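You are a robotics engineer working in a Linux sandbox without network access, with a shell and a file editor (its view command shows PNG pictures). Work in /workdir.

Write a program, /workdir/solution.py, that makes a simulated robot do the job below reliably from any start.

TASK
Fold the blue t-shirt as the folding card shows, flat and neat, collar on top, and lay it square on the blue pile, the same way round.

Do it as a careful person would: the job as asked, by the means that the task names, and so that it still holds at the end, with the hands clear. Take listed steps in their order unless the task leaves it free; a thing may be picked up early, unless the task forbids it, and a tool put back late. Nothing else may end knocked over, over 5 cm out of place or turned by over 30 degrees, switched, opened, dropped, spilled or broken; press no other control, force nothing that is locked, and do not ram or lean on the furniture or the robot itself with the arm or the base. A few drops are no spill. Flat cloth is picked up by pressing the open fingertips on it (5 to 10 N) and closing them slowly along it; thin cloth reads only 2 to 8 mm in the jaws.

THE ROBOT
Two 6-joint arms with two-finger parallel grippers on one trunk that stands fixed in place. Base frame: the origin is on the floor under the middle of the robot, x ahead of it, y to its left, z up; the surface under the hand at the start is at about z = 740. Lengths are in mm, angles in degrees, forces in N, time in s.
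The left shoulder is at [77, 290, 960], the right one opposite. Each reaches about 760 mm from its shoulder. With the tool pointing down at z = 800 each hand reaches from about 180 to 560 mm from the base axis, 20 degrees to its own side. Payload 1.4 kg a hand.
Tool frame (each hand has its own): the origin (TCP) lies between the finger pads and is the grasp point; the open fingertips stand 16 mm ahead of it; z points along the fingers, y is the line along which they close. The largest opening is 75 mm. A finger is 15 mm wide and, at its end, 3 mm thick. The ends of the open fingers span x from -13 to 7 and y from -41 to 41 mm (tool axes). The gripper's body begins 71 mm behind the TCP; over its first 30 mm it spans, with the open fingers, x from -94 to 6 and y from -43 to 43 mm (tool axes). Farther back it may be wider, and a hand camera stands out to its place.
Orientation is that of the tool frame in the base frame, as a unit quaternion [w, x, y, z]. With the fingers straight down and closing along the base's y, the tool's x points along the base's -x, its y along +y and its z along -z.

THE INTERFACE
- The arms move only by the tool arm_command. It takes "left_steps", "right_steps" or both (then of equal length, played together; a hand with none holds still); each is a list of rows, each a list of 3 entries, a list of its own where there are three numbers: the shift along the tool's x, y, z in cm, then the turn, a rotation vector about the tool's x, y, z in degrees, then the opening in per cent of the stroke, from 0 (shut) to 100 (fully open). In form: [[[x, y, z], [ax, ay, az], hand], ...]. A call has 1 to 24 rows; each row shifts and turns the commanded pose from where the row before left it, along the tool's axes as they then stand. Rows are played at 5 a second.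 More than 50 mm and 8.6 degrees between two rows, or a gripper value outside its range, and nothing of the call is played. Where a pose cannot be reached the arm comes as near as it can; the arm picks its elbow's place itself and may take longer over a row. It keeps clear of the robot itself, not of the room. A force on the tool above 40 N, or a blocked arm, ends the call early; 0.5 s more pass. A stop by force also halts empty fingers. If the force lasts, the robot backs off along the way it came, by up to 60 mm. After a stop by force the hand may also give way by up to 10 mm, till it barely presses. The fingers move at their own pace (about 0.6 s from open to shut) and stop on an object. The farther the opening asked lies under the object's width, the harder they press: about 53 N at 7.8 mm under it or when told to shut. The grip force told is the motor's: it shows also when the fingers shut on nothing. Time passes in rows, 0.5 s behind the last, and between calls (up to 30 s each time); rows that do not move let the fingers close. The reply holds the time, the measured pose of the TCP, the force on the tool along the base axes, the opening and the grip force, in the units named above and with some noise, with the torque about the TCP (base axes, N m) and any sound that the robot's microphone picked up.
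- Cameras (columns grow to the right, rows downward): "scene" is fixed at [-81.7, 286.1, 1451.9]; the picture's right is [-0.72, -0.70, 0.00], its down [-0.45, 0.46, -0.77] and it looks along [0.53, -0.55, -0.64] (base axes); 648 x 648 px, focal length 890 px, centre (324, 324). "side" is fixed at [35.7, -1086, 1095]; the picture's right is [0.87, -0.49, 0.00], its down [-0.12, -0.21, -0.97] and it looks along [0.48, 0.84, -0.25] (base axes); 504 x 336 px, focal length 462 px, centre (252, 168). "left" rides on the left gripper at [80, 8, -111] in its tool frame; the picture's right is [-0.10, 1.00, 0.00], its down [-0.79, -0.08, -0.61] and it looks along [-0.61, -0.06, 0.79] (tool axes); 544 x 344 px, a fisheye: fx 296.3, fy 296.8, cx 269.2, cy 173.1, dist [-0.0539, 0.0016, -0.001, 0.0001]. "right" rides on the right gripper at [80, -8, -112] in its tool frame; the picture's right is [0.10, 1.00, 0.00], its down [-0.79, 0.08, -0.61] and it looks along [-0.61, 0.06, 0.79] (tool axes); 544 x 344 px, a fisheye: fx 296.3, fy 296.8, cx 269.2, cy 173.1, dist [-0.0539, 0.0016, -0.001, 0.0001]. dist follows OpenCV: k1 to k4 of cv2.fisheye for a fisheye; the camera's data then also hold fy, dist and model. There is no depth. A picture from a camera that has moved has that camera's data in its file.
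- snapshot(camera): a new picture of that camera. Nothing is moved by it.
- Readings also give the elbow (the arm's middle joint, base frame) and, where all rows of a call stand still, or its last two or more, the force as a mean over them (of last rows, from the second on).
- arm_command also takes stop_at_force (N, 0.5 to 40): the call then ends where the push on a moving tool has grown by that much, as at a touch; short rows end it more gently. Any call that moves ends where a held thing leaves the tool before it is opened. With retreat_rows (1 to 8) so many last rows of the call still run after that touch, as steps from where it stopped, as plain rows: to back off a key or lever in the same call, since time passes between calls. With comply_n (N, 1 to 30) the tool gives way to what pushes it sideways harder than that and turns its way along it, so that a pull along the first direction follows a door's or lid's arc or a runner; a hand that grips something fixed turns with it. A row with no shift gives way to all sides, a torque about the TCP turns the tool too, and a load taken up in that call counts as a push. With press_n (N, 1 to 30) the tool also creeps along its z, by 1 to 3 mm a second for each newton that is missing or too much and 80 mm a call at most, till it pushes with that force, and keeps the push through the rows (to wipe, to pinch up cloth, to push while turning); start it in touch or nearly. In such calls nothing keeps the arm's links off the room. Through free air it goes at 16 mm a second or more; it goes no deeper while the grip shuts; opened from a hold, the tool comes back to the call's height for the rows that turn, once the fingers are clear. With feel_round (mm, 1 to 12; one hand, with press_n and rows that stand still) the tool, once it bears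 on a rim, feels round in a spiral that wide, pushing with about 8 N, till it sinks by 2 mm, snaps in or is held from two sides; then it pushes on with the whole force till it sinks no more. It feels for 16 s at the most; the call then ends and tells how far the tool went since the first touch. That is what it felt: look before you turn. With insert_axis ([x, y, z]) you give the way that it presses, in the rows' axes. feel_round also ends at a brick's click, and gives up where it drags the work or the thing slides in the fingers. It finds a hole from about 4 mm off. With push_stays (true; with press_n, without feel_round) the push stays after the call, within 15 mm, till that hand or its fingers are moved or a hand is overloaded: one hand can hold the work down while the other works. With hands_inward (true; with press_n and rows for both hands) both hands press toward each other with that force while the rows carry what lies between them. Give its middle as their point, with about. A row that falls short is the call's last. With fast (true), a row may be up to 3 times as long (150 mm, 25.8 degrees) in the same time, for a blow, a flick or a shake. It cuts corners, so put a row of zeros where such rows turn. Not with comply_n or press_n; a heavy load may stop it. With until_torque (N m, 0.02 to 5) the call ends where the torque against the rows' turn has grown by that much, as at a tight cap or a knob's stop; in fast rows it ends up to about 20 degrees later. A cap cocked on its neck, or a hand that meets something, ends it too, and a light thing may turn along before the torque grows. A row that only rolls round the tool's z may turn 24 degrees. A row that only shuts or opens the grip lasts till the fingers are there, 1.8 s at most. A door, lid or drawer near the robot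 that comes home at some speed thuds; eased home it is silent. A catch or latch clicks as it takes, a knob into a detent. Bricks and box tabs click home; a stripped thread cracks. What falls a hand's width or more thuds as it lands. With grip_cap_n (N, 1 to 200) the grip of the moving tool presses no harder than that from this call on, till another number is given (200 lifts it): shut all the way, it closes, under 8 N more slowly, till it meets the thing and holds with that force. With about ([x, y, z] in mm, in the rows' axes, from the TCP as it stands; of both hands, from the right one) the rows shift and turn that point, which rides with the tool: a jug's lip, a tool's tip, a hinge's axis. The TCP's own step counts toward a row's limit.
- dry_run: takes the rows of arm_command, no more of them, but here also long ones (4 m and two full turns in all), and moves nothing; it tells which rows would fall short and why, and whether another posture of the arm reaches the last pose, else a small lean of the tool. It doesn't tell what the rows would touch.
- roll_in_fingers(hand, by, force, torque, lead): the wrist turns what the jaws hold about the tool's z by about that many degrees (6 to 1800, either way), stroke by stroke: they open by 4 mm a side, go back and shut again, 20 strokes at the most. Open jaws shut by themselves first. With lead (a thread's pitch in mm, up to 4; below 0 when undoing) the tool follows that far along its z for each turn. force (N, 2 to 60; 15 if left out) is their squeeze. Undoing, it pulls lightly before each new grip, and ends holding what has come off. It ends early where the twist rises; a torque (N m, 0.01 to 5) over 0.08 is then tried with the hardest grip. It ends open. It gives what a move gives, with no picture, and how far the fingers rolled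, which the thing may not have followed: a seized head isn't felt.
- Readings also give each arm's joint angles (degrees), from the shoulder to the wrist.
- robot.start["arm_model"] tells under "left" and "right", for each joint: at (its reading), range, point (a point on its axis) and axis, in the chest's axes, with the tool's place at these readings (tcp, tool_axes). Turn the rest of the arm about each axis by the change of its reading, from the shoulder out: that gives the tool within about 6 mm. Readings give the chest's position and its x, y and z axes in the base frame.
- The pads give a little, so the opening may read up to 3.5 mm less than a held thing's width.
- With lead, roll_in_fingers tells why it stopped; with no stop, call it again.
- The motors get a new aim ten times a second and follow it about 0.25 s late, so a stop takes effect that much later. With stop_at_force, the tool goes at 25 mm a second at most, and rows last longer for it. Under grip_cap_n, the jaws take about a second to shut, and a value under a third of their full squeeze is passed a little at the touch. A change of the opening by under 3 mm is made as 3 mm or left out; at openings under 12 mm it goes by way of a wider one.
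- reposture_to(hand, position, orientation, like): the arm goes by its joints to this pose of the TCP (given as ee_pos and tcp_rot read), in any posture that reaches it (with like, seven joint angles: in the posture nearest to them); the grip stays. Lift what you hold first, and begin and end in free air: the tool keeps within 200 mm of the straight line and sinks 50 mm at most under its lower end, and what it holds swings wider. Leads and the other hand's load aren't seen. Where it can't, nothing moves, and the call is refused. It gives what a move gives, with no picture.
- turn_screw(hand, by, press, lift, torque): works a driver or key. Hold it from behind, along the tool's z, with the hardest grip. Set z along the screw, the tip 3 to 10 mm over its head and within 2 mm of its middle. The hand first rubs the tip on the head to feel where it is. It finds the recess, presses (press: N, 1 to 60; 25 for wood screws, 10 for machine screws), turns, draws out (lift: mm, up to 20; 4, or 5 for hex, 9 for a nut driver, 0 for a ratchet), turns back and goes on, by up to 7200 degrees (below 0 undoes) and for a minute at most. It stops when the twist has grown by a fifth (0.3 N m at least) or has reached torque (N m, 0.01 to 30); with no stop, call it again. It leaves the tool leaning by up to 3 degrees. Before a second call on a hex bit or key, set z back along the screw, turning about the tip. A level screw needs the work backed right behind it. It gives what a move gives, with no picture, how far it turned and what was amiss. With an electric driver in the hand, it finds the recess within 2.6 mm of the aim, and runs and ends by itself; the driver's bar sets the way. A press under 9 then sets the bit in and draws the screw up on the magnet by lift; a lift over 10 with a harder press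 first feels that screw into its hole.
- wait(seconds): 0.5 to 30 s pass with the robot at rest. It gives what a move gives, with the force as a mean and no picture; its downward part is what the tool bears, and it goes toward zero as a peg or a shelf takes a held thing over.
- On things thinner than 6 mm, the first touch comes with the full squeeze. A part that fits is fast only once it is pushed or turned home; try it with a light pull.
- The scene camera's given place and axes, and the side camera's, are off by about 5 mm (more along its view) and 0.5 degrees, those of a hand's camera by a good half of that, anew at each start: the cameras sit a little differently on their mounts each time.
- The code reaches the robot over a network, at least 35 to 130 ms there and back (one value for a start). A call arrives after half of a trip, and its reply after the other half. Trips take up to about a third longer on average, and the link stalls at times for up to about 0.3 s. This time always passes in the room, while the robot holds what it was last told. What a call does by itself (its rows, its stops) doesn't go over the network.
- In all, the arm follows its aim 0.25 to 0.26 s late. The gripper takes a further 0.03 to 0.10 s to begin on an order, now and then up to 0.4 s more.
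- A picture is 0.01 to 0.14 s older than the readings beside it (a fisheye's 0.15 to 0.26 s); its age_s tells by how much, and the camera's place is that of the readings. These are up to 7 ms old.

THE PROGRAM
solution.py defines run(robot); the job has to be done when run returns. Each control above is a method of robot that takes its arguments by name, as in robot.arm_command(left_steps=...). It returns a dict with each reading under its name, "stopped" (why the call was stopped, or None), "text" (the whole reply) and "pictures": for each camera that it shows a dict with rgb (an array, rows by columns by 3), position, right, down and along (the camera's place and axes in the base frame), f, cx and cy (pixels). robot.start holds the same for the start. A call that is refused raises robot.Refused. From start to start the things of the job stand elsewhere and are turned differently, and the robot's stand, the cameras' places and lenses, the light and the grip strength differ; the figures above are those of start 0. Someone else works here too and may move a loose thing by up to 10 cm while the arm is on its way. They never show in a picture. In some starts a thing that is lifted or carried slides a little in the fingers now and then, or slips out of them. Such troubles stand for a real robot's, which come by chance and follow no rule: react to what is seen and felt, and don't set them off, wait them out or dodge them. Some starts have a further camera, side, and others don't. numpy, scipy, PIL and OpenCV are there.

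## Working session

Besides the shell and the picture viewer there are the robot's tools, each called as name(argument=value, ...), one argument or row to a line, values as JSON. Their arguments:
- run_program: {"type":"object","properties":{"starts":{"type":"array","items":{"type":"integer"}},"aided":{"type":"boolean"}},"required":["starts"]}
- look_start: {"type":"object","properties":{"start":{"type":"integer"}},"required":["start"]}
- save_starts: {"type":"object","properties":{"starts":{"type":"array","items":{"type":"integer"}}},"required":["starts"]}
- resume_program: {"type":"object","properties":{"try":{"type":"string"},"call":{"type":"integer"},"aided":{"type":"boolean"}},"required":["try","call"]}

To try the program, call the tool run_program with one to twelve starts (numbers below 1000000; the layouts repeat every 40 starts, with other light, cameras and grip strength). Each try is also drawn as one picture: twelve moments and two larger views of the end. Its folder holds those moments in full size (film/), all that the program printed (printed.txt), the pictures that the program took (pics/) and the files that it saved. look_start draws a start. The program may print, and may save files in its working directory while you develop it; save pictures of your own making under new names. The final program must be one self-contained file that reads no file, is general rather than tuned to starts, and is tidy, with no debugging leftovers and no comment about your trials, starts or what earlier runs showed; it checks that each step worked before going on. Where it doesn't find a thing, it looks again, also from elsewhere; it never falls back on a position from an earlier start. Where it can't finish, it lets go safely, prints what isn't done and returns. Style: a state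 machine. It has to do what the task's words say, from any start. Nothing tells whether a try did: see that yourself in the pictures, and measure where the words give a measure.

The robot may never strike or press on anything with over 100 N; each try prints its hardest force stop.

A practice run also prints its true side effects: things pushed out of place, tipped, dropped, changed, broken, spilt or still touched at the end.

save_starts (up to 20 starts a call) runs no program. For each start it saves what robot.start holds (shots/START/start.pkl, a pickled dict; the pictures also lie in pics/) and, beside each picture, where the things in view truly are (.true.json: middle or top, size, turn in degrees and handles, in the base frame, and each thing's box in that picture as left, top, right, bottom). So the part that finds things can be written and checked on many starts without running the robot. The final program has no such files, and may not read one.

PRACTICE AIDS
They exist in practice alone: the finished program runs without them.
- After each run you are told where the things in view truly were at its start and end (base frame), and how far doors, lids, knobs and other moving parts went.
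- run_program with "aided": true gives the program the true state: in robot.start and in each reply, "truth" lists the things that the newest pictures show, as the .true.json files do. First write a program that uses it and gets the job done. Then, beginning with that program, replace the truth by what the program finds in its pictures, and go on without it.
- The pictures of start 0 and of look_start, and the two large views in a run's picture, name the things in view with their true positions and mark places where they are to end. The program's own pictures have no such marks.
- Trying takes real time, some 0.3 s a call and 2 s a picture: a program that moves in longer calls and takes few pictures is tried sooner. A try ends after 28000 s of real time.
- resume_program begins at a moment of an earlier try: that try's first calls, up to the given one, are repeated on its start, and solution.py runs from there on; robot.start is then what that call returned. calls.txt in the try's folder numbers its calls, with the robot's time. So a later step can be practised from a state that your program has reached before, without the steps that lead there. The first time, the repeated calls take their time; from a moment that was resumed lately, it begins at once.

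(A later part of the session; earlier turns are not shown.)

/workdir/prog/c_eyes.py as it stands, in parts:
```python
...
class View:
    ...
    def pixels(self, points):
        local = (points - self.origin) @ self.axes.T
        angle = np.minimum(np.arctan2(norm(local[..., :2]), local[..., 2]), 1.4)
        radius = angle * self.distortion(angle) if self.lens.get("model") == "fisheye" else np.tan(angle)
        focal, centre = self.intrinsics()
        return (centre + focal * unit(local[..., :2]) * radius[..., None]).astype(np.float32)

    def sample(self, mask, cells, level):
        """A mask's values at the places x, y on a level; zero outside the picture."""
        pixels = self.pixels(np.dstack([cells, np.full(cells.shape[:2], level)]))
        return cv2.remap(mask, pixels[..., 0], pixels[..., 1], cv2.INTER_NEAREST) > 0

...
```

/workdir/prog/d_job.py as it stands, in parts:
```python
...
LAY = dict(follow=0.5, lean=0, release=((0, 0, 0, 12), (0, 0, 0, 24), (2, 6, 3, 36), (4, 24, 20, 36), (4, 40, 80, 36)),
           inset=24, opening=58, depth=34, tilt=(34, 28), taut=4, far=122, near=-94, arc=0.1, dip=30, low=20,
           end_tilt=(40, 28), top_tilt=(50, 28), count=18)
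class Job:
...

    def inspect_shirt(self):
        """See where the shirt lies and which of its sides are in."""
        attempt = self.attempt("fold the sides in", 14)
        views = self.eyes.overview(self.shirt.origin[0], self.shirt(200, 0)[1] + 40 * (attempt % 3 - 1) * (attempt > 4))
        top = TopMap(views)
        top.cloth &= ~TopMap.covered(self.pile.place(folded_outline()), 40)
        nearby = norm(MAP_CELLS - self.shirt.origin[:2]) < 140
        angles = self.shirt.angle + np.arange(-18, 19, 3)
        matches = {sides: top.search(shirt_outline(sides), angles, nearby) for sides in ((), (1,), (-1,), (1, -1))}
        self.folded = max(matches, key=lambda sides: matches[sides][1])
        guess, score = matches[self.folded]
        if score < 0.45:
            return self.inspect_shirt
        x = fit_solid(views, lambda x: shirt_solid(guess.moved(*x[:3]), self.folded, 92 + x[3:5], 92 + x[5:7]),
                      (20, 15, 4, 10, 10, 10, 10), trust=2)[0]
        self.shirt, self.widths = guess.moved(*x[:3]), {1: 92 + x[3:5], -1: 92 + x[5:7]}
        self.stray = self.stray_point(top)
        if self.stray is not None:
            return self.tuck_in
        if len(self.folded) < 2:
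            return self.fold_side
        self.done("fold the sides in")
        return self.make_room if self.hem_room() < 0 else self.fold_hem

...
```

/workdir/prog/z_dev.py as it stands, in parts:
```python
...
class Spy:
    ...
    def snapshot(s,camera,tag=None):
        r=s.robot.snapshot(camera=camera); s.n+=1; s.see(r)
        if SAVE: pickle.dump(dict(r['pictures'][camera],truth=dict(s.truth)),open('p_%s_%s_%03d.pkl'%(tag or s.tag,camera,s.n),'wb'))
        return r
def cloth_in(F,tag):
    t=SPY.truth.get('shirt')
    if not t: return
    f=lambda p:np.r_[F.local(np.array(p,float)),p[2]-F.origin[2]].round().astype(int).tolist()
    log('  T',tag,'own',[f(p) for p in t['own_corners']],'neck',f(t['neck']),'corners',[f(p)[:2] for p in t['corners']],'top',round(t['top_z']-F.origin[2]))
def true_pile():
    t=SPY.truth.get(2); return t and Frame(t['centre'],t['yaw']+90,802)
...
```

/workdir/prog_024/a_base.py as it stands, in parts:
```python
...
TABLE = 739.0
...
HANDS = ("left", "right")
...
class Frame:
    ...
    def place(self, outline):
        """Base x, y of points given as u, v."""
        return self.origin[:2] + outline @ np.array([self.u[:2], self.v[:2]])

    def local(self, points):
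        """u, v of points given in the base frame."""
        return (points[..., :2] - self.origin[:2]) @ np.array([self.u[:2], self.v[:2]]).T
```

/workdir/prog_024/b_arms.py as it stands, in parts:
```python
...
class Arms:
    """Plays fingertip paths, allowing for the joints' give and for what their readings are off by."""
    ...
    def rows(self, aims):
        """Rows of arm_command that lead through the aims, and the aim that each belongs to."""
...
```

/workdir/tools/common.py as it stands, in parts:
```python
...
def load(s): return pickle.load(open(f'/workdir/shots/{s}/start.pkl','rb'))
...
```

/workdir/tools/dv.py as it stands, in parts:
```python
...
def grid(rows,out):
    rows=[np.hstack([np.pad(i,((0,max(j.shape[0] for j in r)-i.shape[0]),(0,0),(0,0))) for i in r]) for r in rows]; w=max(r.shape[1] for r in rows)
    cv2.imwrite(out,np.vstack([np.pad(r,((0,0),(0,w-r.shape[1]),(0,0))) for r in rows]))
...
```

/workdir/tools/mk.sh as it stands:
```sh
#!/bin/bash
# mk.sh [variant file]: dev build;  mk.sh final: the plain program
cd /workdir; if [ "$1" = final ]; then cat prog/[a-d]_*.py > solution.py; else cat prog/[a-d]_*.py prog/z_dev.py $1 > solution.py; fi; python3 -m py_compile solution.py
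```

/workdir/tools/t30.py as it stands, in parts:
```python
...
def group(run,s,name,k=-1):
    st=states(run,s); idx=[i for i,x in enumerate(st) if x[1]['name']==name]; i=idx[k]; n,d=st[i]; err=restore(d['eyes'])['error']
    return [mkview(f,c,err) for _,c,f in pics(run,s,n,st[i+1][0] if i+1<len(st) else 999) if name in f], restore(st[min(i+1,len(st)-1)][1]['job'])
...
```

View /workdir/v/a1.png

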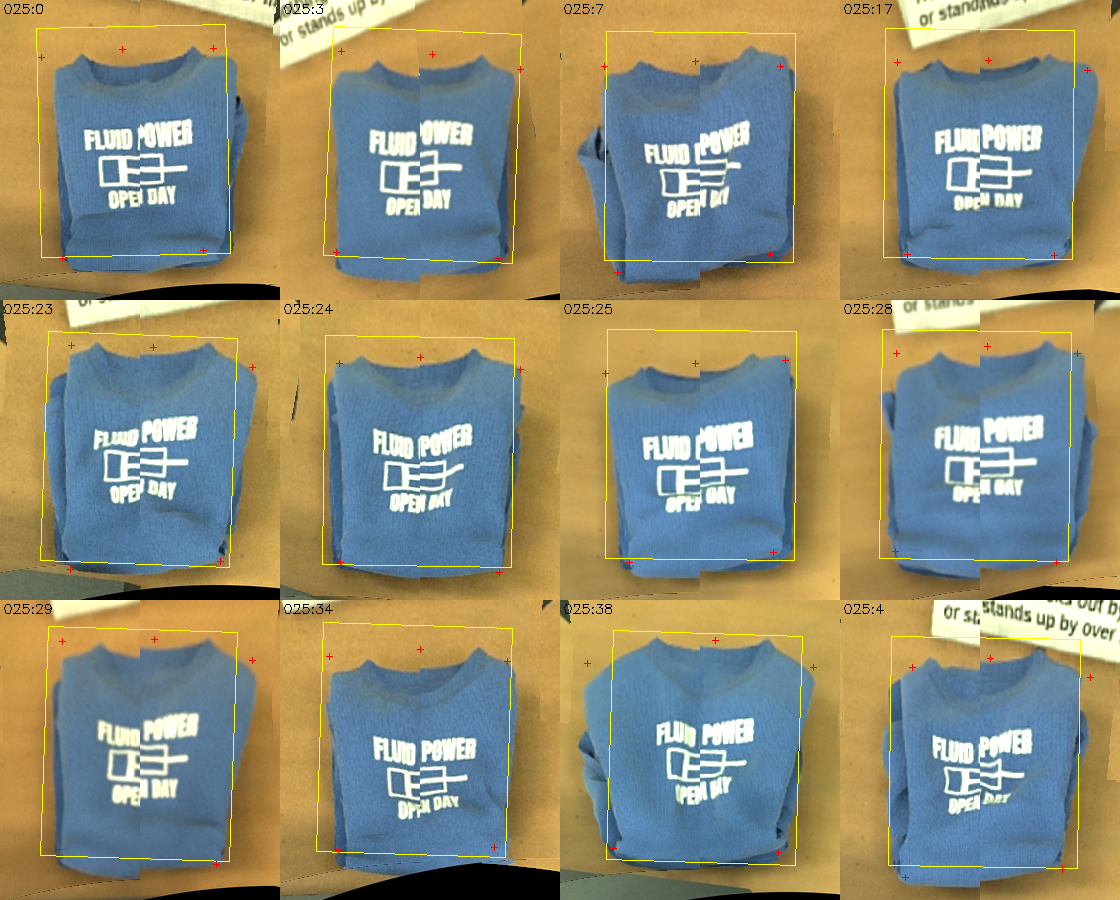

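```bash
cd /workdir; for s in 7 38 0 28; do grep -E "^ shirt|^ bundle| T (inspect|hang|lay)|shift|^ !" runs/025_start$s/log.txt | tail -n +7 | sed 's/array//g; s/corners.*top/top/;s/inspect_//' | cut -c1-130 | grep -v "^ shirt"; echo; done; cat tools/t18.py
```

```text
 T shirt own [[19, -62, 7], [8, 60, 9], [350, -78, 18], [351, 43, 18]] neck [432, -17, 3] top 29
 T shirt own [[19, -65, 7], [9, 59, 8], [345, -81, 15], [343, 42, 16]] neck [424, -19, 3] top 27
 shift left [11 -8.8 0 ]
 shift right [-8.2 -3 0 ]
 bundle [559.1 33.3] -13.2 [210.8 172.6 166.2]
 T bundle own [[79, -58, 26], [52, 48, 41], [20, -71, 12], [15, 53, 12]] neck [99, -8, 3] top 56
 bundle [401.1 -21 ] -8.0 [213.9 172.5 171.5]
 T bundle own [[78, -61, 24], [75, 38, 37], [16, -72, 12], [13, 51, 12]] neck [97, -10, 3] top 54
 bundle [389.5 -21.3] -93.8 [222.1 166.6 166.1]
 T bundle own [[80, -55, 21], [97, 28, 25], [18, -62, 12], [14, 62, 12]] neck [99, 0, 3] top 45
 bundle [401.7 -18.8] -177.4 [219.3 174.6 170 ]
 T bundle own [[71, -56, 21], [99, 35, 24], [9, -59, 12], [12, 66, 12]] neck [94, 1, 3] top 47
 shift left [11.5 -10.5 0 ]
 shift right [-14.7 3.3 0 ]
 T hang own [[69, 75, 61], [81, -44, 32], [111, 63, 111], [124, -44, 94]] neck [143, 9, 39] top 258
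 T lay own [[42, 108, -11], [50, -44, 17], [18, 65, 9], [35, -31, 29]] neck [79, 22, 2] top 39

 T shirt own [[15, -83, 7], [12, 85, 18], [352, -67, 18], [353, 62, 12]] neck [426, 10, 3] top 29
 T shirt own [[12, -82, 7], [8, 86, 18], [341, -61, 15], [332, 67, 8]] neck [410, 21, 3] top 30
 shift left [9.5 -3.9 0 ]
 shift right [-4.6 8.5 0 ]
 bundle [524.9 107.5] 4.3 [213.8 178.4 199 ]
 T bundle own [[82, -105, 28], [117, 66, 23], [20, -76, 11], [36, 54, 8]] neck [107, -4, 3] top 44
 bundle [395.9 -22.1] 5.3 [215.4 176.7 201.3]
 T bundle own [[80, -101, 27], [115, 71, 21], [19, -72, 11], [34, 58, 8]] neck [105, 2, 3] top 44
 bundle [402.2 -42.2] 101.6 [219.4 182.5 205.5]
 T bundle own [[68, -91, 25], [102, 80, 20], [6, -62, 11], [20, 68, 8]] neck [91, 11, 3] top 41
 bundle [394.7 -25.2] 182.5 [224.5 181.1 203 ]
 T bundle own [[70, -84, 24], [106, 87, 19], [7, -54, 11], [23, 76, 7]] neck [94, 18, 3] top 39
 shift left [3.7 -4.8 0 ]
 shift right [-3.8 7.3 0 ]
 T hang own [[100, 121, 54], [57, -75, 43], [106, 28, 85], [106, 6, 50]] neck [119, -21, 34] top 259
 T lay own [[55, 123, -58], [40, -95, 2], [52, 18, 6], [77, 8, 2]] neck [97, -27, 2] top 38
 ! stopped in row 4 (left hand): the arm was blocked (arm near the robot's body); the commanded pose is now the measured one

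 T shirt own [[7, -33, 7], [9, 69, 8], [348, -62, 28], [348, 63, 15]] neck [427, 16, 3] top 33
 shift left [3.9 -16.2 0 ]
 shift right [-9.2 7.7 0 ]
 bundle [543.9 -19.5] 4.9 [218 164.6 166.1]
 T bundle own [[70, -29, 26], [40, 61, 38], [12, -62, 22], [17, 66, 12]] neck [97, 15, 3] top 66
 bundle [394.7 -28.8] 3.7 [214 168.6 161 ]
 T bundle own [[75, -36, 22], [53, 58, 32], [13, -66, 19], [19, 65, 13]] neck [99, 12, 3] top 44
 bundle [407.9 -32.6] 99.0 [226.8 173.1 161.3]
 T bundle own [[87, -41, 22], [68, 51, 31], [23, -73, 17], [30, 61, 12]] neck [108, 6, 3] top 42
 bundle [398.5 -45.6] 171.7 [234.5 160.8 161 ]
 T bundle own [[89, -50, 21], [67, 41, 32], [26, -86, 17], [27, 48, 13]] neck [107, -4, 3] top 43
 shift left [-15.1 -3.4 0 ]
 shift right [-19.2 10.4 0 ]
 T hang own [[53, 28, 74], [66, -59, 92], [90, 52, 112], [117, -65, 123]] neck [121, -19, 45] top 271
 T lay own [[43, 41, 14], [30, -65, 20], [28, 59, 23], [31, -48, 25]] neck [91, 5, 2] top 47

 T shirt own [[5, -70, 8], [51, 109, 13], [363, -69, 22], [349, 59, 9]] neck [434, -3, 3] top 27
 T shirt own [[2, -70, 9], [47, 111, 13], [342, -70, 21], [331, 59, 6]] neck [416, -1, 3] top 27
 shift left [1.9 4.8 0 ]
 shift right [-6.5 -0.3 0 ]
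 bundle [550.4 23.1] 9.5 [214.9 179 196.5]
 T bundle own [[94, -64, 25], [86, 89, 6], [28, -72, 15], [27, 56, 6]] neck [108, -10, 3] top 49
 bundle [399.1 -20.9] 10.0 [214.6 183.3 193.7]
 T bundle own [[98, -62, 23], [84, 91, 5], [30, -70, 16], [26, 58, 6]] neck [109, -7, 3] top 42
 bundle [397.1 -37.7] 105.8 [225 188.5 186.1]
 T bundle own [[88, -58, 19], [76, 94, 5], [21, -67, 17], [17, 63, 6]] neck [100, -3, 3] top 40
 bundle [395.6 -24.2] 180.2 [232.9 183.4 182.3]
 T bundle own [[90, -46, 16], [72, 97, 4], [21, -64, 17], [15, 64, 6]] neck [99, 0, 3] top 39
 shift left [-7.5 -6.5 0 ]
 shift right [-5.5 9.5 0 ]
 T hang own [[91, 55, 66], [108, -83, 71], [106, 42, 113], [140, -41, 122]] neck [129, -11, 42] top 273
 T lay own [[54, 87, 18], [39, -84, 19], [25, 43, 10], [31, -49, 28]] neck [98, -8, 2] top 41

# first picture pair after both sides are in
import sys; sys.path.insert(0,'/workdir/tools'); from dv import *
run=sys.argv[1]; rows=[]; ims=[]
for s in sys.argv[3:]:
    st=states(run,s); k=[i for i,(n,d) in enumerate(st) if d['name']=='fold_hem'][0]
    n0,n1=st[k-1][0],st[k][0]; err=restore(st[k][1]['eyes'])['error']
    vs=[mkview(f,c,err) for n,c,f in pics(run,s,n0,n1)]
    im=shot(vs[0],344)[40:,90:450].astype(np.float32); im=np.clip(im*min(2.5,200/np.percentile(im.max(2),85)),0,255).astype(np.uint8)
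    cv2.putText(im,s+' '+open(f'runs/{run}_start{s}/log.txt').readline().strip()[8:],(3,15),0,.5,(0,255,255),1); ims.append(im)
grid([ims[i:i+4] for i in range(0,len(ims),4)],sys.argv[2])
```

```bash
cd /workdir; cat > tools/rv.py <<'E'
# rv.py out run 'starts' state:k ... : rectified top views (left half from the left hand) in the job's frame
import sys; sys.path.insert(0,'/workdir/tools'); from t30 import *
out,run=sys.argv[1:3]; K=float(os.environ.get('K',.7)); rows=[]
for grp in sys.argv[3].split('/'):
  for a in sys.argv[4:]:
    name,k=a.split(':'); ims=[]
    for s in grp.split():
        try: vs,J=group(run,s,name,int(k))
        except IndexError: continue
        vs=[v for v in vs if v.camera in HANDS]; sh=name=='inspect_shirt'; F=J['shirt' if sh else 'bundle']; lev=TABLE+(8 if sh else 18); R=(470,-30) if sh else (140,-135)
        uu,vv=np.meshgrid(np.arange(*R,-1/K),np.arange(135,-135,-1/K),indexing='ij'); cells=F.place(np.dstack([uu,vv])); acc=[]
        for v in vs:
            px=v.pixels(np.dstack([cells,np.full(uu.shape,lev)])); im=cv2.remap(v.lens['rgb'][:,:,::-1].copy(),px[...,0],px[...,1],cv2.INTER_CUBIC).astype(np.float32)
            acc.append((np.clip(im*min(2.5,215/np.percentile(im.max(2),85)),0,255),v.sample(v.shown,cells,lev),F.local(v.origin)[1]))
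        acc.sort(key=lambda t:-t[2]); useL=np.where(acc[0][1]&acc[1][1],vv>0,acc[0][1]); im=np.ascontiguousarray(np.where(useL[...,None],acc[0][0],acc[1][0]).astype(np.uint8))
        T=vs[-1].lens['truth'].get('shirt')
        if T:
            q=F.local(np.array(T['own_corners']+[T['neck']]))
            for p in np.c_[(135-q[:,1])*K,(R[0]-q[:,0])*K].round().astype(int): cv2.drawMarker(im,tuple(map(int,p)),(0,0,255),cv2.MARKER_CROSS,5)
        cv2.putText(im,s,(3,13),0,.45,(0,0,0),1); ims.append(im)
    rows.append(ims)
grid(rows,out)
E
python3 tools/rv.py v/a1.png 025 "0 3 7 17 23 24/25 28 29 34 38 4" inspect_shirt:-1 inspect_bundle:0 inspect_bundle:-1
```

```text
(no output)
```

View /workdir/v/a1.png

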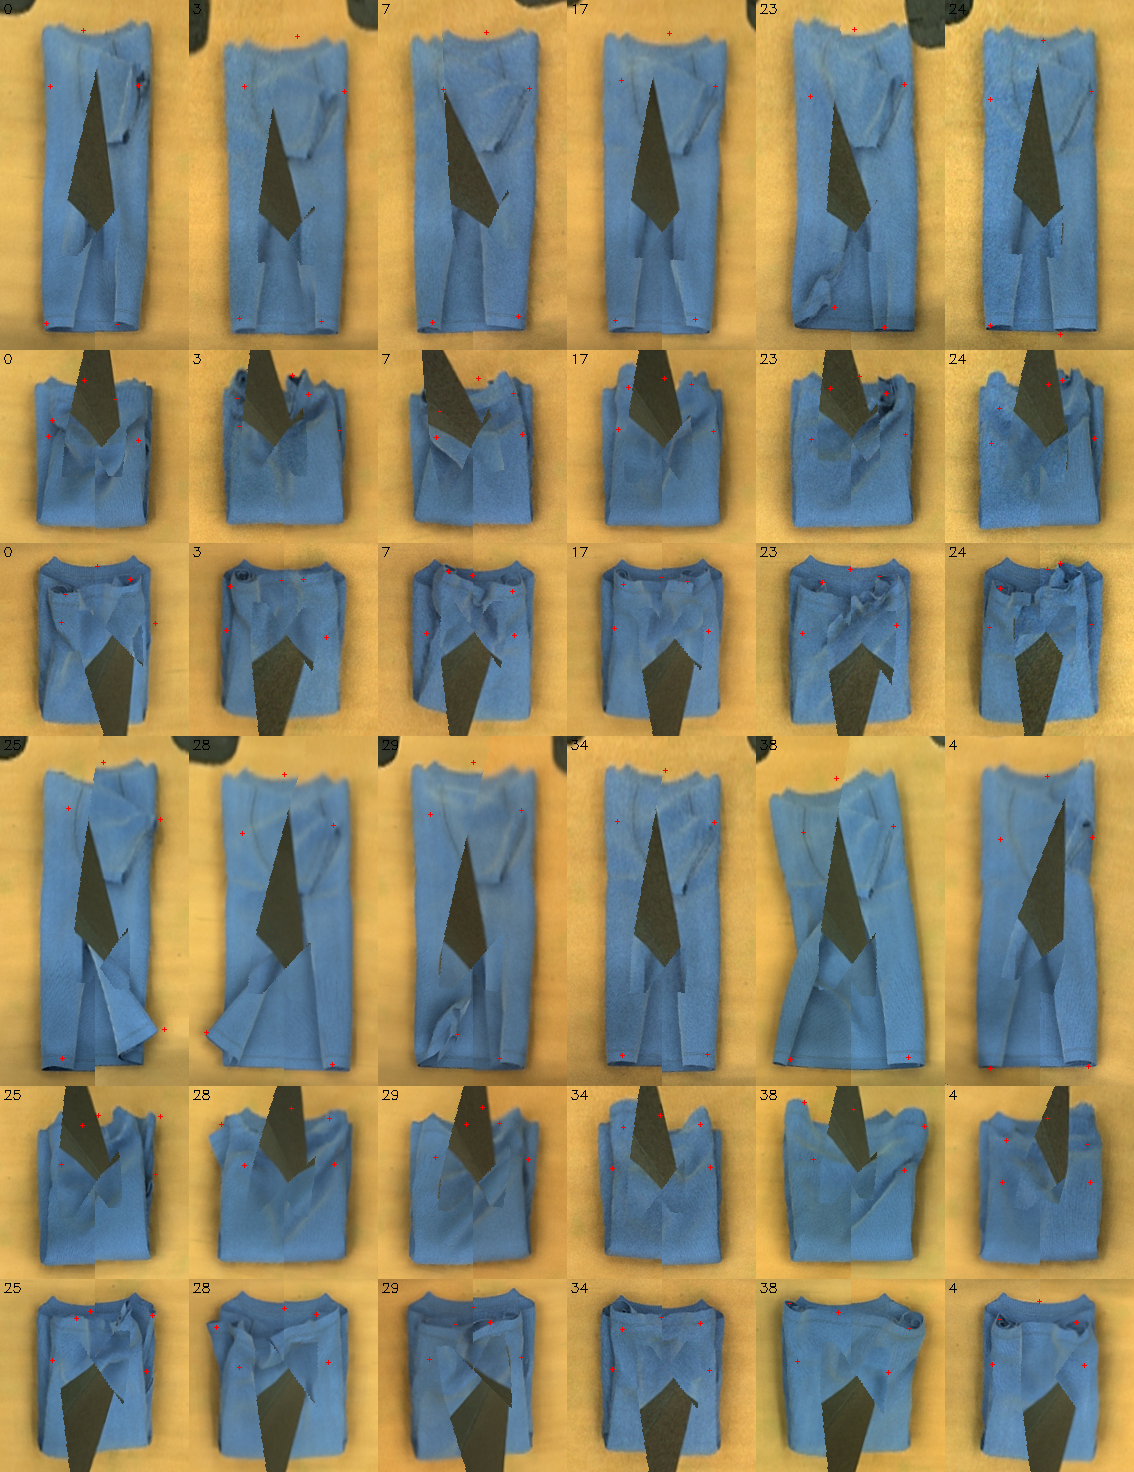

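```bash
cd /workdir; ls var runs | tr '\n' ' ' | sed 's/_start[0-9]*//g' | tr ' ' '\n' | uniq -c | awk '{printf "%s(%s) ",$2,$1}'; echo; ls *.py *.md *.txt 2>/dev/null; for f in var/v1[0-9].py var/v20.py var/v21.py; do echo "--- $f"; head -c 900 $f; done
```

```text
runs:(1) 003(1) 004(2) 005(6) 006(3) 007(4) 008(8) 009(9) 010(9) 011(1) 012(1) 013(1) 014(12) 015(12) 016(1) 017(6) 018(12) 019(12) 020(12) 021(12) 022(12) 023(6) 024(12) 025(12) (1) var:(1) v18.py(1) v19.py(1) v20.py(1) v21.py(1) v22.py(1) v23.py(1) v24.py(1) v25.py(1) 
solution.py
--- var/v18.py
PLAN={0:(1,65,-1),3:(1,50,1),7:(1,85,-1),17:(2,65,1),23:(2,50,-1),24:(2,65,-1),25:(0,65,1),28:(0,50,-1),29:(1,65,1),34:(2,85,1),38:(0,65,-1),4:(1,50,-1)}
def variant():
    global HEM_OPENING,HEM_DEPTH,HEM_HEIGHT,TWO_LAYERS,CREASE,HEM_RELEASE
    a,b,c=PLAN[START]; log('VARIANT',a,b,c)
    if a==1: HEM_OPENING,HEM_DEPTH,HEM_HEIGHT=34,22.,26; TWO_LAYERS=Stuff(10,3,7.,1.,2.2); HEM_RELEASE=FLAP_RELEASE
    if a==2: HEM_OPENING,HEM_DEPTH,HEM_HEIGHT=42,29.,26; TWO_LAYERS=Stuff(10,3,7.,1.,2.2); HEM_RELEASE=((4,0,10),(10,0,22),(17,0,34),(26,6,34),(32,25,34),(32,70,34))
    CREASE=((0.,float(b)),(400.,98.+(85-b)*.1))
    if c>0: LAY.update(end=1,opening=52,depth=40,far=-122,near=80,tilt=(30,30),top_tilt=(40,28),release=((3,0,0,12),(8,0,0,26),(14,2,3,40),(24,6,14,40),(30,10,80,40)))
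--- var/v19.py
PLAN={0:(1,0),3:(1,1),7:(1,2),17:(2,0),23:(2,1),24:(2,2),25:(0,0),28:(0,1),29:(1,3),34:(2,3),38:(0,2),4:(0,3)}
def variant():
    global HEM_OPENING,HEM_DEPTH,HEM_HEIGHT,TWO_LAYERS,CREASE,HEM_RELEASE
    a,c=PLAN[START]; log('VARIANT',a,c)
    if a==1: HEM_OPENING,HEM_DEPTH,HEM_HEIGHT=36,24.,26; TWO_LAYERS=Stuff(10,6,10.,1.,2.0); HEM_RELEASE=FLAP_RELEASE
    if a==2: HEM_OPENING,HEM_DEPTH,HEM_HEIGHT=44,31.,26; TWO_LAYERS=Stuff(10,6,10.,1.,2.0); HEM_RELEASE=((4,0,10),(10,0,22),(17,0,34),(26,6,34),(32,25,34),(32,70,34))
    if c==1: LAY.update(follow=1.,opening=40,depth=26,release=((2,0,0,12),(6,0,0,24),(12,2,2,36),(20,6,14,36),(24,10,80,36)),near=-88)
    if c==2: LAY.update(arc=.9,far=125,dip=0,taut=6)
    if c==3: LAY.update(arc=.2,far=135,dip=20,taut=6,follow=1.,count=18)
--- var/v20.py
PLAN={0:(0,0),3:(0,1),7:(0,2),17:(1,0),23:(1,1),24:(1,2),25:(2,0),28:(2,1),29:(2,2),34:(0,0),38:(1,0),4:(2,0)}
def variant():
    global CREASE
    a,c=PLAN[START]; log('VARIANT',a,c)
    if a==1: CREASE={1:((0,64),(400,87)),-1:((0,68),(400,91))}
    if a==2: CREASE={1:((0,72),(400,89)),-1:((0,74),(400,92))}
    if c==1: LAY.update(far=135,dip=20,arc=.2)
    if c==2: LAY.update(far=110,dip=35,arc=0)
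--- var/v21.py
PLAN={0:0,3:0,7:0,17:1,23:1,24:1,25:2,28:2,29:2,34:3,38:3,4:3}
STOP='fold_hem make_room tuck_in'
def variant():
    global CREASE,CORNER,ARCH
    a=PLAN[START]; log('VARIANT',a)
    CREASE={1:((0,80),(400,90)),-1:((0,80),(400,92))}
    if a==0: CORNER=dict(u=35,depth=22,crease=((0,82),(280,167)),yaw=20)
    if a==1: CORNER=dict(u=35,depth=22,crease=((0,82),(420,167)),yaw=15)
    if a==2: CORNER=dict(u=60,depth=22,crease=((0,84),(330,167)),yaw=20); CREASE={1:((0,70),(400,90)),-1:((0,70),(400,92))}
    if a==3: CORNER=dict(u=35,depth=22,crease=((0,84),(700,167)),yaw=10)
_fc=Job.fold_corner
def fc(s,side): _fc(s,side); SPY.snapshot('scene','corner'); cloth_in(s.shirt,'corner')
Job.fold_corner=fc
```

```bash
cd /workdir; for s in 0 3 7 17 23 24 25 28 29 34 38 4; do echo "$s $(grep VARIANT runs/021_start$s/log.txt)"; grep -E " T (corner|inspect_shirt)|GIVEUP|^ !" runs/021_start$s/log.txt | sed -E 's/own \[(\[[^]]*\]), (\[[^]]*\]).*/\1\2/; s/inspect_shirt/S/; s/ T //;s/, / /g' | cut -c1-60 | tr '\n' ' '; echo; done; python3 tools/pv.py v/a2.png 190 021 "0 3 7 17 23 24/25 28 29 34 38 4" inspect_shirt_right:0 inspect_shirt_left:-1
```

```text
0 VARIANT 0
corner [3 -177 3][-13 155 3] S [7 -46 7][-8 165 3] corner [6 -43 7][41 18 21] S [5 -40 7][42 22 21] S [5 -44 7][44 20 21] S [5 -44 7][44 20 21] S [5 -47 7][44 17 21] GIVEUP could not fold the left sleeve in 
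3 VARIANT 0
corner [35 -36 10][-3 159 3] S [35 -22 12][0 164 3] corner [34 -15 12][6 162 3] S [36 -29 12][39 112 14] 
7 VARIANT 0
corner [41 -29 19][-10 152 3] S [41 -11 18][-2 161 3] corner [39 -2 18][46 16 17] S [41 -18 17][48 -6 18] 
17 VARIANT 1
corner [31 -30 11][-8 158 3] S [32 -22 10][-3 167 3] S [31 -23 10][-4 166 3] S [31 -20 10][-4 169 3] S [31 -22 10][-5 167 3] GIVEUP could not fold the right sleeve in 
23 VARIANT 1
corner [46 -10 14][2 160 3] S [46 -5 14][1 169 3] S [47 -4 14][2 170 3] S [48 -4 14][2 169 3] S [50 -15 13][0 159 3] GIVEUP could not fold the right sleeve in 
24 VARIANT 1
corner [-1 -169 3][-3 163 3] S [0 -59 8][0 169 3] corner [-1 -56 8][39 10 17] S [2 -61 8][42 5 17] 
25 VARIANT 2
corner [34 -22 18][-11 153 3] S [38 -16 18][-4 161 3] S [37 -17 18][-4 160 3] S [36 -21 18][-6 155 3] S [35 -9 18][-2 162 3] corner [34 -6 18][35 11 16] S [34 3 18][36 20 16] S [34 0 18][36 17 15] S [34 -2 18][36 15 15] S [34 4 18][36 21 16] GIVEUP could not fold the left sleeve in 
28 VARIANT 2
corner [31 -36 11][-10 151 3] S [34 -22 11][-2 167 3] S [34 -24 11][-3 165 3] S [36 -26 11][-4 164 3] S [35 -13 12][1 169 3] corner [36 -6 12][5 174 3] S [36 -21 12][20 99 18] 
29 VARIANT 2
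corner [36 -25 18][-11 159 3] S [41 -18 18][-6 165 3] S [41 -17 18][-7 167 3] S [41 -18 18][-7 167 3] S [41 -18 18][-7 166 3] GIVEUP could not fold the right sleeve in 
34 VARIANT 3
 ! stopped in row 4 (right hand): the held thing left the to corner [10 -177 3][-4 154 3] S [9 -15 18][2 164 3] corner [8 -7 18][7 170 3] S [11 -23 18][7 69 8] 
38 VARIANT 3
corner [32 -19 26][-7 159 3] S [33 -15 26][-4 164 3] 
4 VARIANT 3
corner [20 2 16][-14 164 3] S [20 10 16][-10 172 3] S [21 9 16][-12 171 3] 
```

View /workdir/v/a2.png

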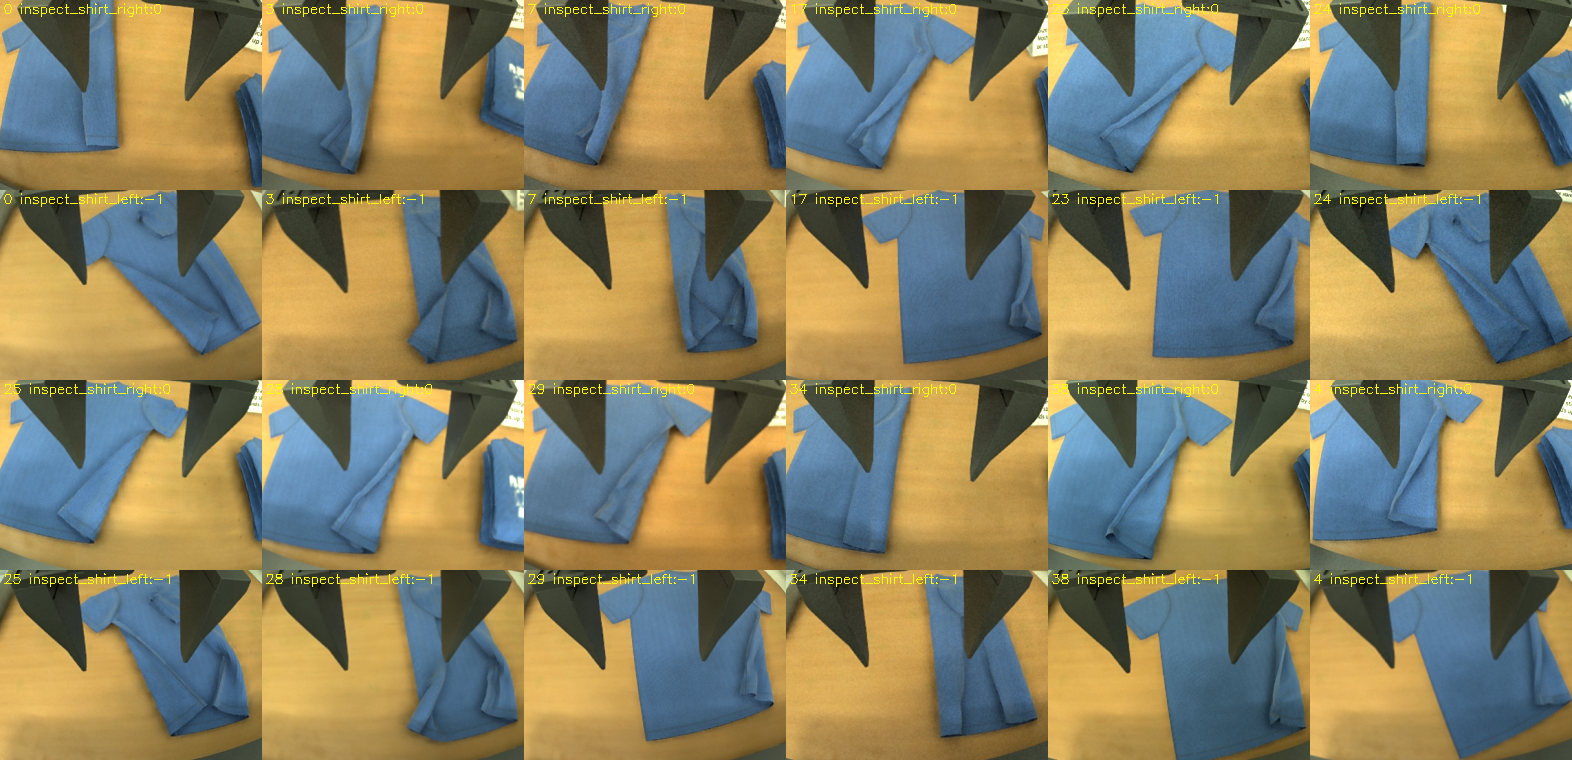

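```bash
cd /workdir; for s in 7 38 0 4 3; do grep "== lay_on" runs/025_start$s/log.txt; done; python3 -c "
import pickle
for s in (7,38,0,4,3): print(s,list(pickle.load(open(f'/workdir/shots/{s}/start.pkl','rb'))['pictures']))"
cat > var/v26.py <<'E'
RESUME={7:('025',104)}
STOP='square_up'
_move=Arms.move
def variant():
    global PLAYING
    def move(s,paths,*a):
        n=len(paths['left']) if 'left' in paths else 0
        if n!=LAY['count']+2: return _move(s,paths,*a)
        for k in range(0,n,3):
            ok=_move(s,{h:p[k:k+3] for h,p in paths.items()},*a)
            for c in ('scene','side','right'):
                if c in SPY.start['pictures']: SPY.snapshot(c,'film')
            cloth_in(true_pile(),'film')
        return ok
    Arms.move=move
E
head -3 runs/025_start7/calls.txt | cut -c1-200
```

```text
== lay_on_pile call 98 t178 real1591
== lay_on_pile call 96 t175 real1376
== lay_on_pile call 87 t156 real1226
== lay_on_pile call 97 t181 real1539
== lay_on_pile call 98 t178 real1438
7 ['scene', 'right', 'left', 'side']
38 ['scene', 'right', 'left', 'side']
0 ['scene', 'right', 'left', 'side']
4 ['scene', 'right', 'left', 'side']
3 ['scene', 'right', 'left', 'side']
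1 1.6 s arm_command
2 1.7 s snapshot
3 1.8 s snapshot
```

```bash
cd /workdir; sed -i "s/RESUME=.*/RESUME={7:('025',98),38:('025',96),0:('025',87),4:('025',97),3:('025',98)}/" var/v26.py; tools/mk.sh var/v26.py
```

```text
(no output)
```

resume_program(
  try="025_start7",
  call=98,
  aided=true,
)

```text
start 7: the program ran to its end; ended at 240 s after 54 calls; force stops 0; side effects: none; picture: runs/026_start7/film.png
truly, at the start (base frame, mm): blue t-shirt middle [447.0, 48.0, 742.0], its own corners (two of the hem, then the upper outer ends) [[206.0, -104.0, 742.0], [226.0, 228.0, 742.0], [576.0, 294.0, 743.0], [547.0, -210.0, 743.0]], the middle of its top edge [650.0, 37.0, 742.0], 100% lying open; folded blue t-shirt middle [323.0, -371.0, 792.0], turned -87.0 degrees; folded blue t-shirt middle [336.0, -370.0, 771.0], turned -86.0 degrees; folded blue t-shirt middle [330.0, -367.0, 750.0], turned -89.0 degrees
truly, at the end (base frame, mm): blue t-shirt middle [302.0, -362.0, 814.0], its own corners (two of the hem, then the upper outer ends) [[363.0, -259.0, 760.0], [376.0, -410.0, 816.0], [343.0, -314.0, 809.0], [359.0, -414.0, 831.0]], the middle of its top edge [406.0, -358.0, 804.0], 27% lying open; folded blue t-shirt middle [323.0, -371.0, 792.0], turned -87.0 degrees; folded blue t-shirt middle [336.0, -370.0, 771.0], turned -86.0 degrees; folded blue t-shirt middle [330.0, -367.0, 750.0], turned -89.0 degrees
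```

View /workdir/v/a2.png

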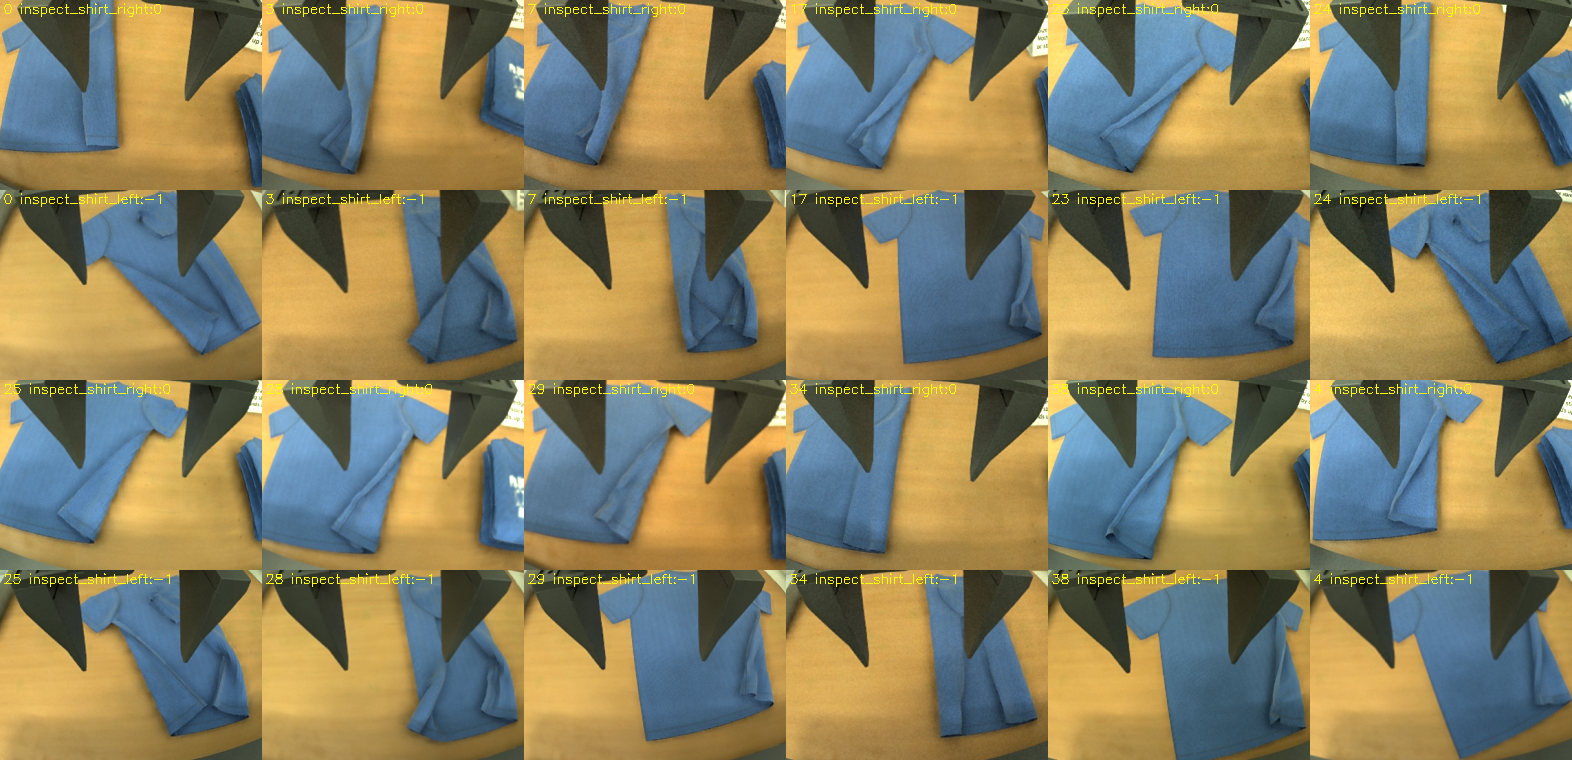

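```bash
cd /workdir; cat > var/v26.py <<'E'
RESUME={7:('025',98),38:('025',96),0:('025',87),4:('025',97),3:('025',98)}
STOP='inspect_pile'
_move=Arms.move
def variant():
    def move(s,paths,*a):
        n=len(paths['left']) if 'left' in paths else 0
        if n!=LAY['count']+2: return _move(s,paths,*a)
        for k in range(0,n,3):
            ok=_move(s,{h:p[k:k+3] for h,p in paths.items()},*a)
            for c in ('scene','side'): SPY.snapshot(c,'film')
        return ok
    Arms.move=move
E
tools/mk.sh var/v26.py
```

```text
(no output)
```

resume_program(
  try="025_start7",
  call=98,
  aided=true,
)

```text
start 7: the program ran to its end; ended at 230 s after 62 calls; force stops 0; side effects: none; picture: runs/027_start7/film.png
truly, at the start (base frame, mm): blue t-shirt middle [447.0, 48.0, 742.0], its own corners (two of the hem, then the upper outer ends) [[206.0, -104.0, 742.0], [226.0, 228.0, 742.0], [576.0, 294.0, 743.0], [547.0, -210.0, 743.0]], the middle of its top edge [650.0, 37.0, 742.0], 100% lying open; folded blue t-shirt middle [323.0, -371.0, 792.0], turned -87.0 degrees; folded blue t-shirt middle [336.0, -370.0, 771.0], turned -86.0 degrees; folded blue t-shirt middle [330.0, -367.0, 750.0], turned -89.0 degrees
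truly, at the end (base frame, mm): blue t-shirt middle [301.0, -364.0, 816.0], its own corners (two of the hem, then the upper outer ends) [[362.0, -281.0, 818.0], [380.0, -430.0, 822.0], [339.0, -310.0, 814.0], [351.0, -414.0, 827.0]], the middle of its top edge [408.0, -354.0, 804.0], 26% lying open; folded blue t-shirt middle [323.0, -371.0, 792.0], turned -87.0 degrees; folded blue t-shirt middle [336.0, -370.0, 771.0], turned -86.0 degrees; folded blue t-shirt middle [330.0, -367.0, 750.0], turned -89.0 degrees
```

```bash
cd /workdir; H=260 SL=0,6 python3 tools/film.py v/a3.png 027 7 film scene side
```

```text
(no output)
```

View /workdir/v/a3.png

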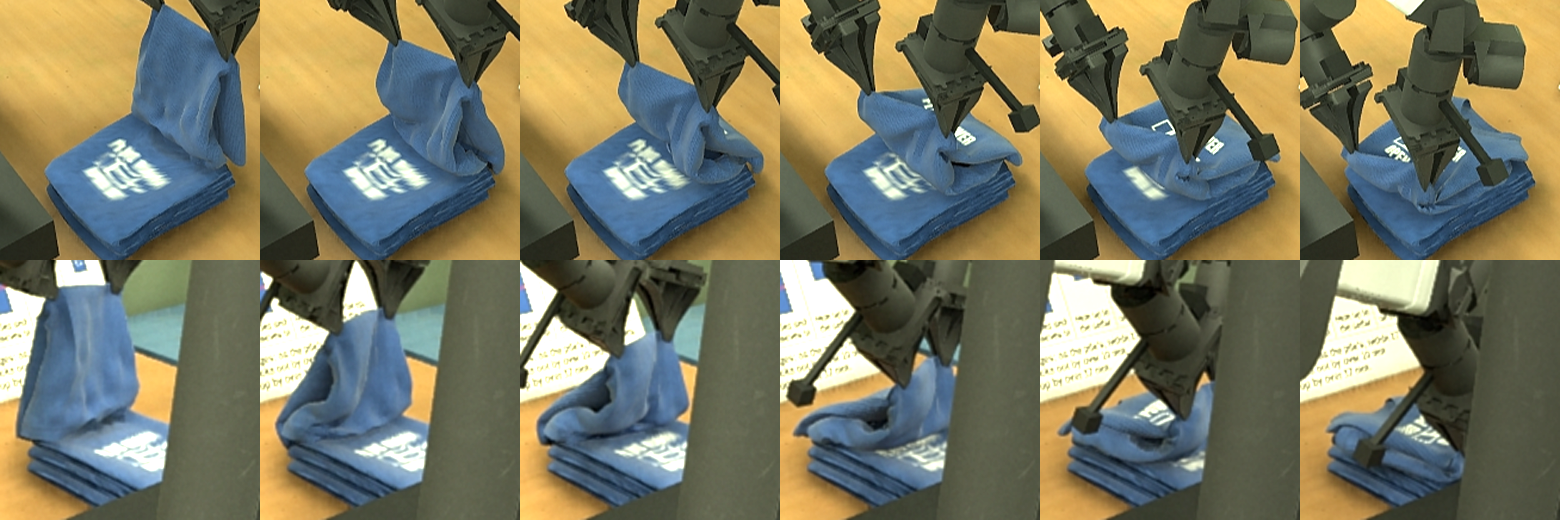

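```bash
cd /workdir; for s in 3 4 38; do grep -B2 -A2 "^ !" runs/025_start$s/log.txt | cut -c1-230; echo; done; grep -A9 "== make_room" runs/025_start38/log.txt | cut -c1-200; grep -E "^ shirt|T inspect_shirt" runs/025_start38/log.txt | sed 's/array//g' | cut -c1-170
```

```text
 T lay own [[48, 54, 23], [35, -47, 3], [19, 57, 17], [38, -65, 26]] neck [91, -10, 2] corners [[87, -92], [92, 81], [-98, 79], [-89, -80]] top 45
 tips [array([-97., 54., 25]), array([-88., -60., 21])]
 ! left hand out of reach, approached as far as the arm can: row 1 (row 1: the arm can't take that pose from this posture; short by 0.0 mm and 3.0 degrees)
 #120 lay_on_pile t220 | r [256 -430 902] A[71 22 3] e[6 -3 1] r[1 0 -2] F[-0 0 -1] g36.0 | l [307 -233 902] A[-106 42 3] e[-5 7 -14] r[-1 0 1] F[0 0 -1] g36.0 
== inspect_pile call 120 t220 real2212

 T lay own [[25, 64, 2], [19, -81, 17], [29, 46, 7], [10, -71, 18]] neck [90, 5, 5] corners [[-105, -75], [74, -95], [84, 80], [-110, 84]] top 40
 tips [array([-87., 52., 25]), array([-85., -45., 20])]
 ! left hand out of reach, approached as far as the arm can: row 1 (row 1: the arm can't take that pose from this posture; short by 0.0 mm and 3.0 degrees)
 #120 lay_on_pile t220 | r [281 -454 902] A[81 -7 5] e[5 -4 1] r[1 -0 -2] F[-0 0 -1] g36.1 | l [237 -268 902] A[-78 48 -5] e[-13 2 -3] r[0 1 -0] F[1 -2 -0] g35.9 
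== inspect_pile call 120 t220 real2230

 T lay own [[55, 123, -58], [40, -95, 2], [52, 18, 6], [77, 8, 2]] neck [97, -27, 2] corners [[-97, -83], [106, -83], [83, 113], [-109, 83]] top 38
 tips [array([-96., 61., 25]), array([-86., -61., 20])]
 ! stopped in row 4 (left hand): the arm was blocked (arm near the robot's body); the commanded pose is now the measured one
 #118 lay_on_pile t212 | r [221 -441 823] A[83 -3 10] e[0 0 0] r[0 0 0] F[1 1 0] g36.3 | l [191 -316 824] A[-88 44 -22] e[0 0 0] r[0 0 0] F[-0 -1 -0] g36.0 CUT
== inspect_pile call 118 t212 real2051

== make_room call 34 t60 real336
 #35 travel t68 | r [488 41 834] A[87 30 0] e[-0 -0 0] r[0 -1 -0] F[-7 -3 -1] g60.0 | l [494 165 834] A[-93 30 0] e[-3 1 -1] r[-0 -0 0] F[-7 -0 0] g59.7 
 #36 push t69 | r [488 41 769] A[87 30 0] e[-4 -3 -5] r[1 -1 1] F[-0 0 1] g60.0 | l [494 165 769] A[-93 30 0] e[-4 1 -4] r[-1 -0 -1] F[-1 0 0] g59.7 
 #37 bear t71 | r [488 41 738] A[87 30 0] e[1 2 10] r[1 0 -1] F[-3 -3 7] g60.0 | l [494 165 738] A[-93 30 0] e[-0 1 3] r[-1 -0 0] F[-0 0 5] g59.7 
 #38 bear t72 | r [488 41 738] A[87 30 0] e[3 4 12] r[1 1 -1] F[-3 -2 3] g60.0 | l [494 165 738] A[-93 30 0] e[-0 1 3] r[-1 0 0] F[-2 0 5] g59.7 
 #39 push t75 | r [531 39 738] A[87 31 -2] e[19 5 15] r[0 2 -4] F[-9 -3 3] g60.0 | l [537 163 738] A[-93 30 0] e[21 -2 7] r[-1 1 5] F[-7 -0 1] g59.7 
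 #40 let_go t77 | r [531 39 808] A[87 32 -3] e[5 -2 2] r[-0 0 -1] F[7 4 0] g60.0 | l [537 163 808] A[-93 30 0] e[7 -1 0] r[-1 0 2] F[0 -1 -1] g59.7 
== inspect_shirt call 40 t77 real450
 #41 travel t81 | r [254 -30 939] A[0 0 0] e[2 -3 -0] r[-0 -0 -0] F[3 3 0] g75.0 | l [254 240 939] A[0 0 0] e[1 -1 1] r[0 -0 0] F[2 -1 0] g73.8 
 search [232 84] -6 0.47
 shirt [180 82.5] 4.4 () {} None
 shirt [184 80.7] 4.0 (-1,) {1: ([92., 92]), -1: ([72.6, 85.7])} None
 T inspect_shirt own [[15, -56, 7], [7, 159, 3], [354, 241, 2], [373, 51, 13]] neck [437, -10, 3] corners [[9, -79], [426, -102], [354, 241], [7, 159]] top 28
 shirt [191.7 116.4] -2.6 (1, -1) {1: ([99.1, 81.6]), -1: ([107.9, 71.6])} None
 T inspect_shirt own [[15, -83, 7], [12, 85, 18], [352, -67, 18], [353, 62, 12]] neck [426, 10, 3] corners [[429, -82], [416, 92], [20, 103], [11, -109]] top 29
 shirt [244.3 98.1] 0.4 (1, -1) {1: ([106.2, 80.8]), -1: ([112.3, 64.8])} None
 T inspect_shirt own [[12, -82, 7], [8, 86, 18], [341, -61, 15], [332, 67, 8]] neck [410, 21, 3] corners [[8, -112], [419, -71], [392, 101], [13, 104]] top 30
```

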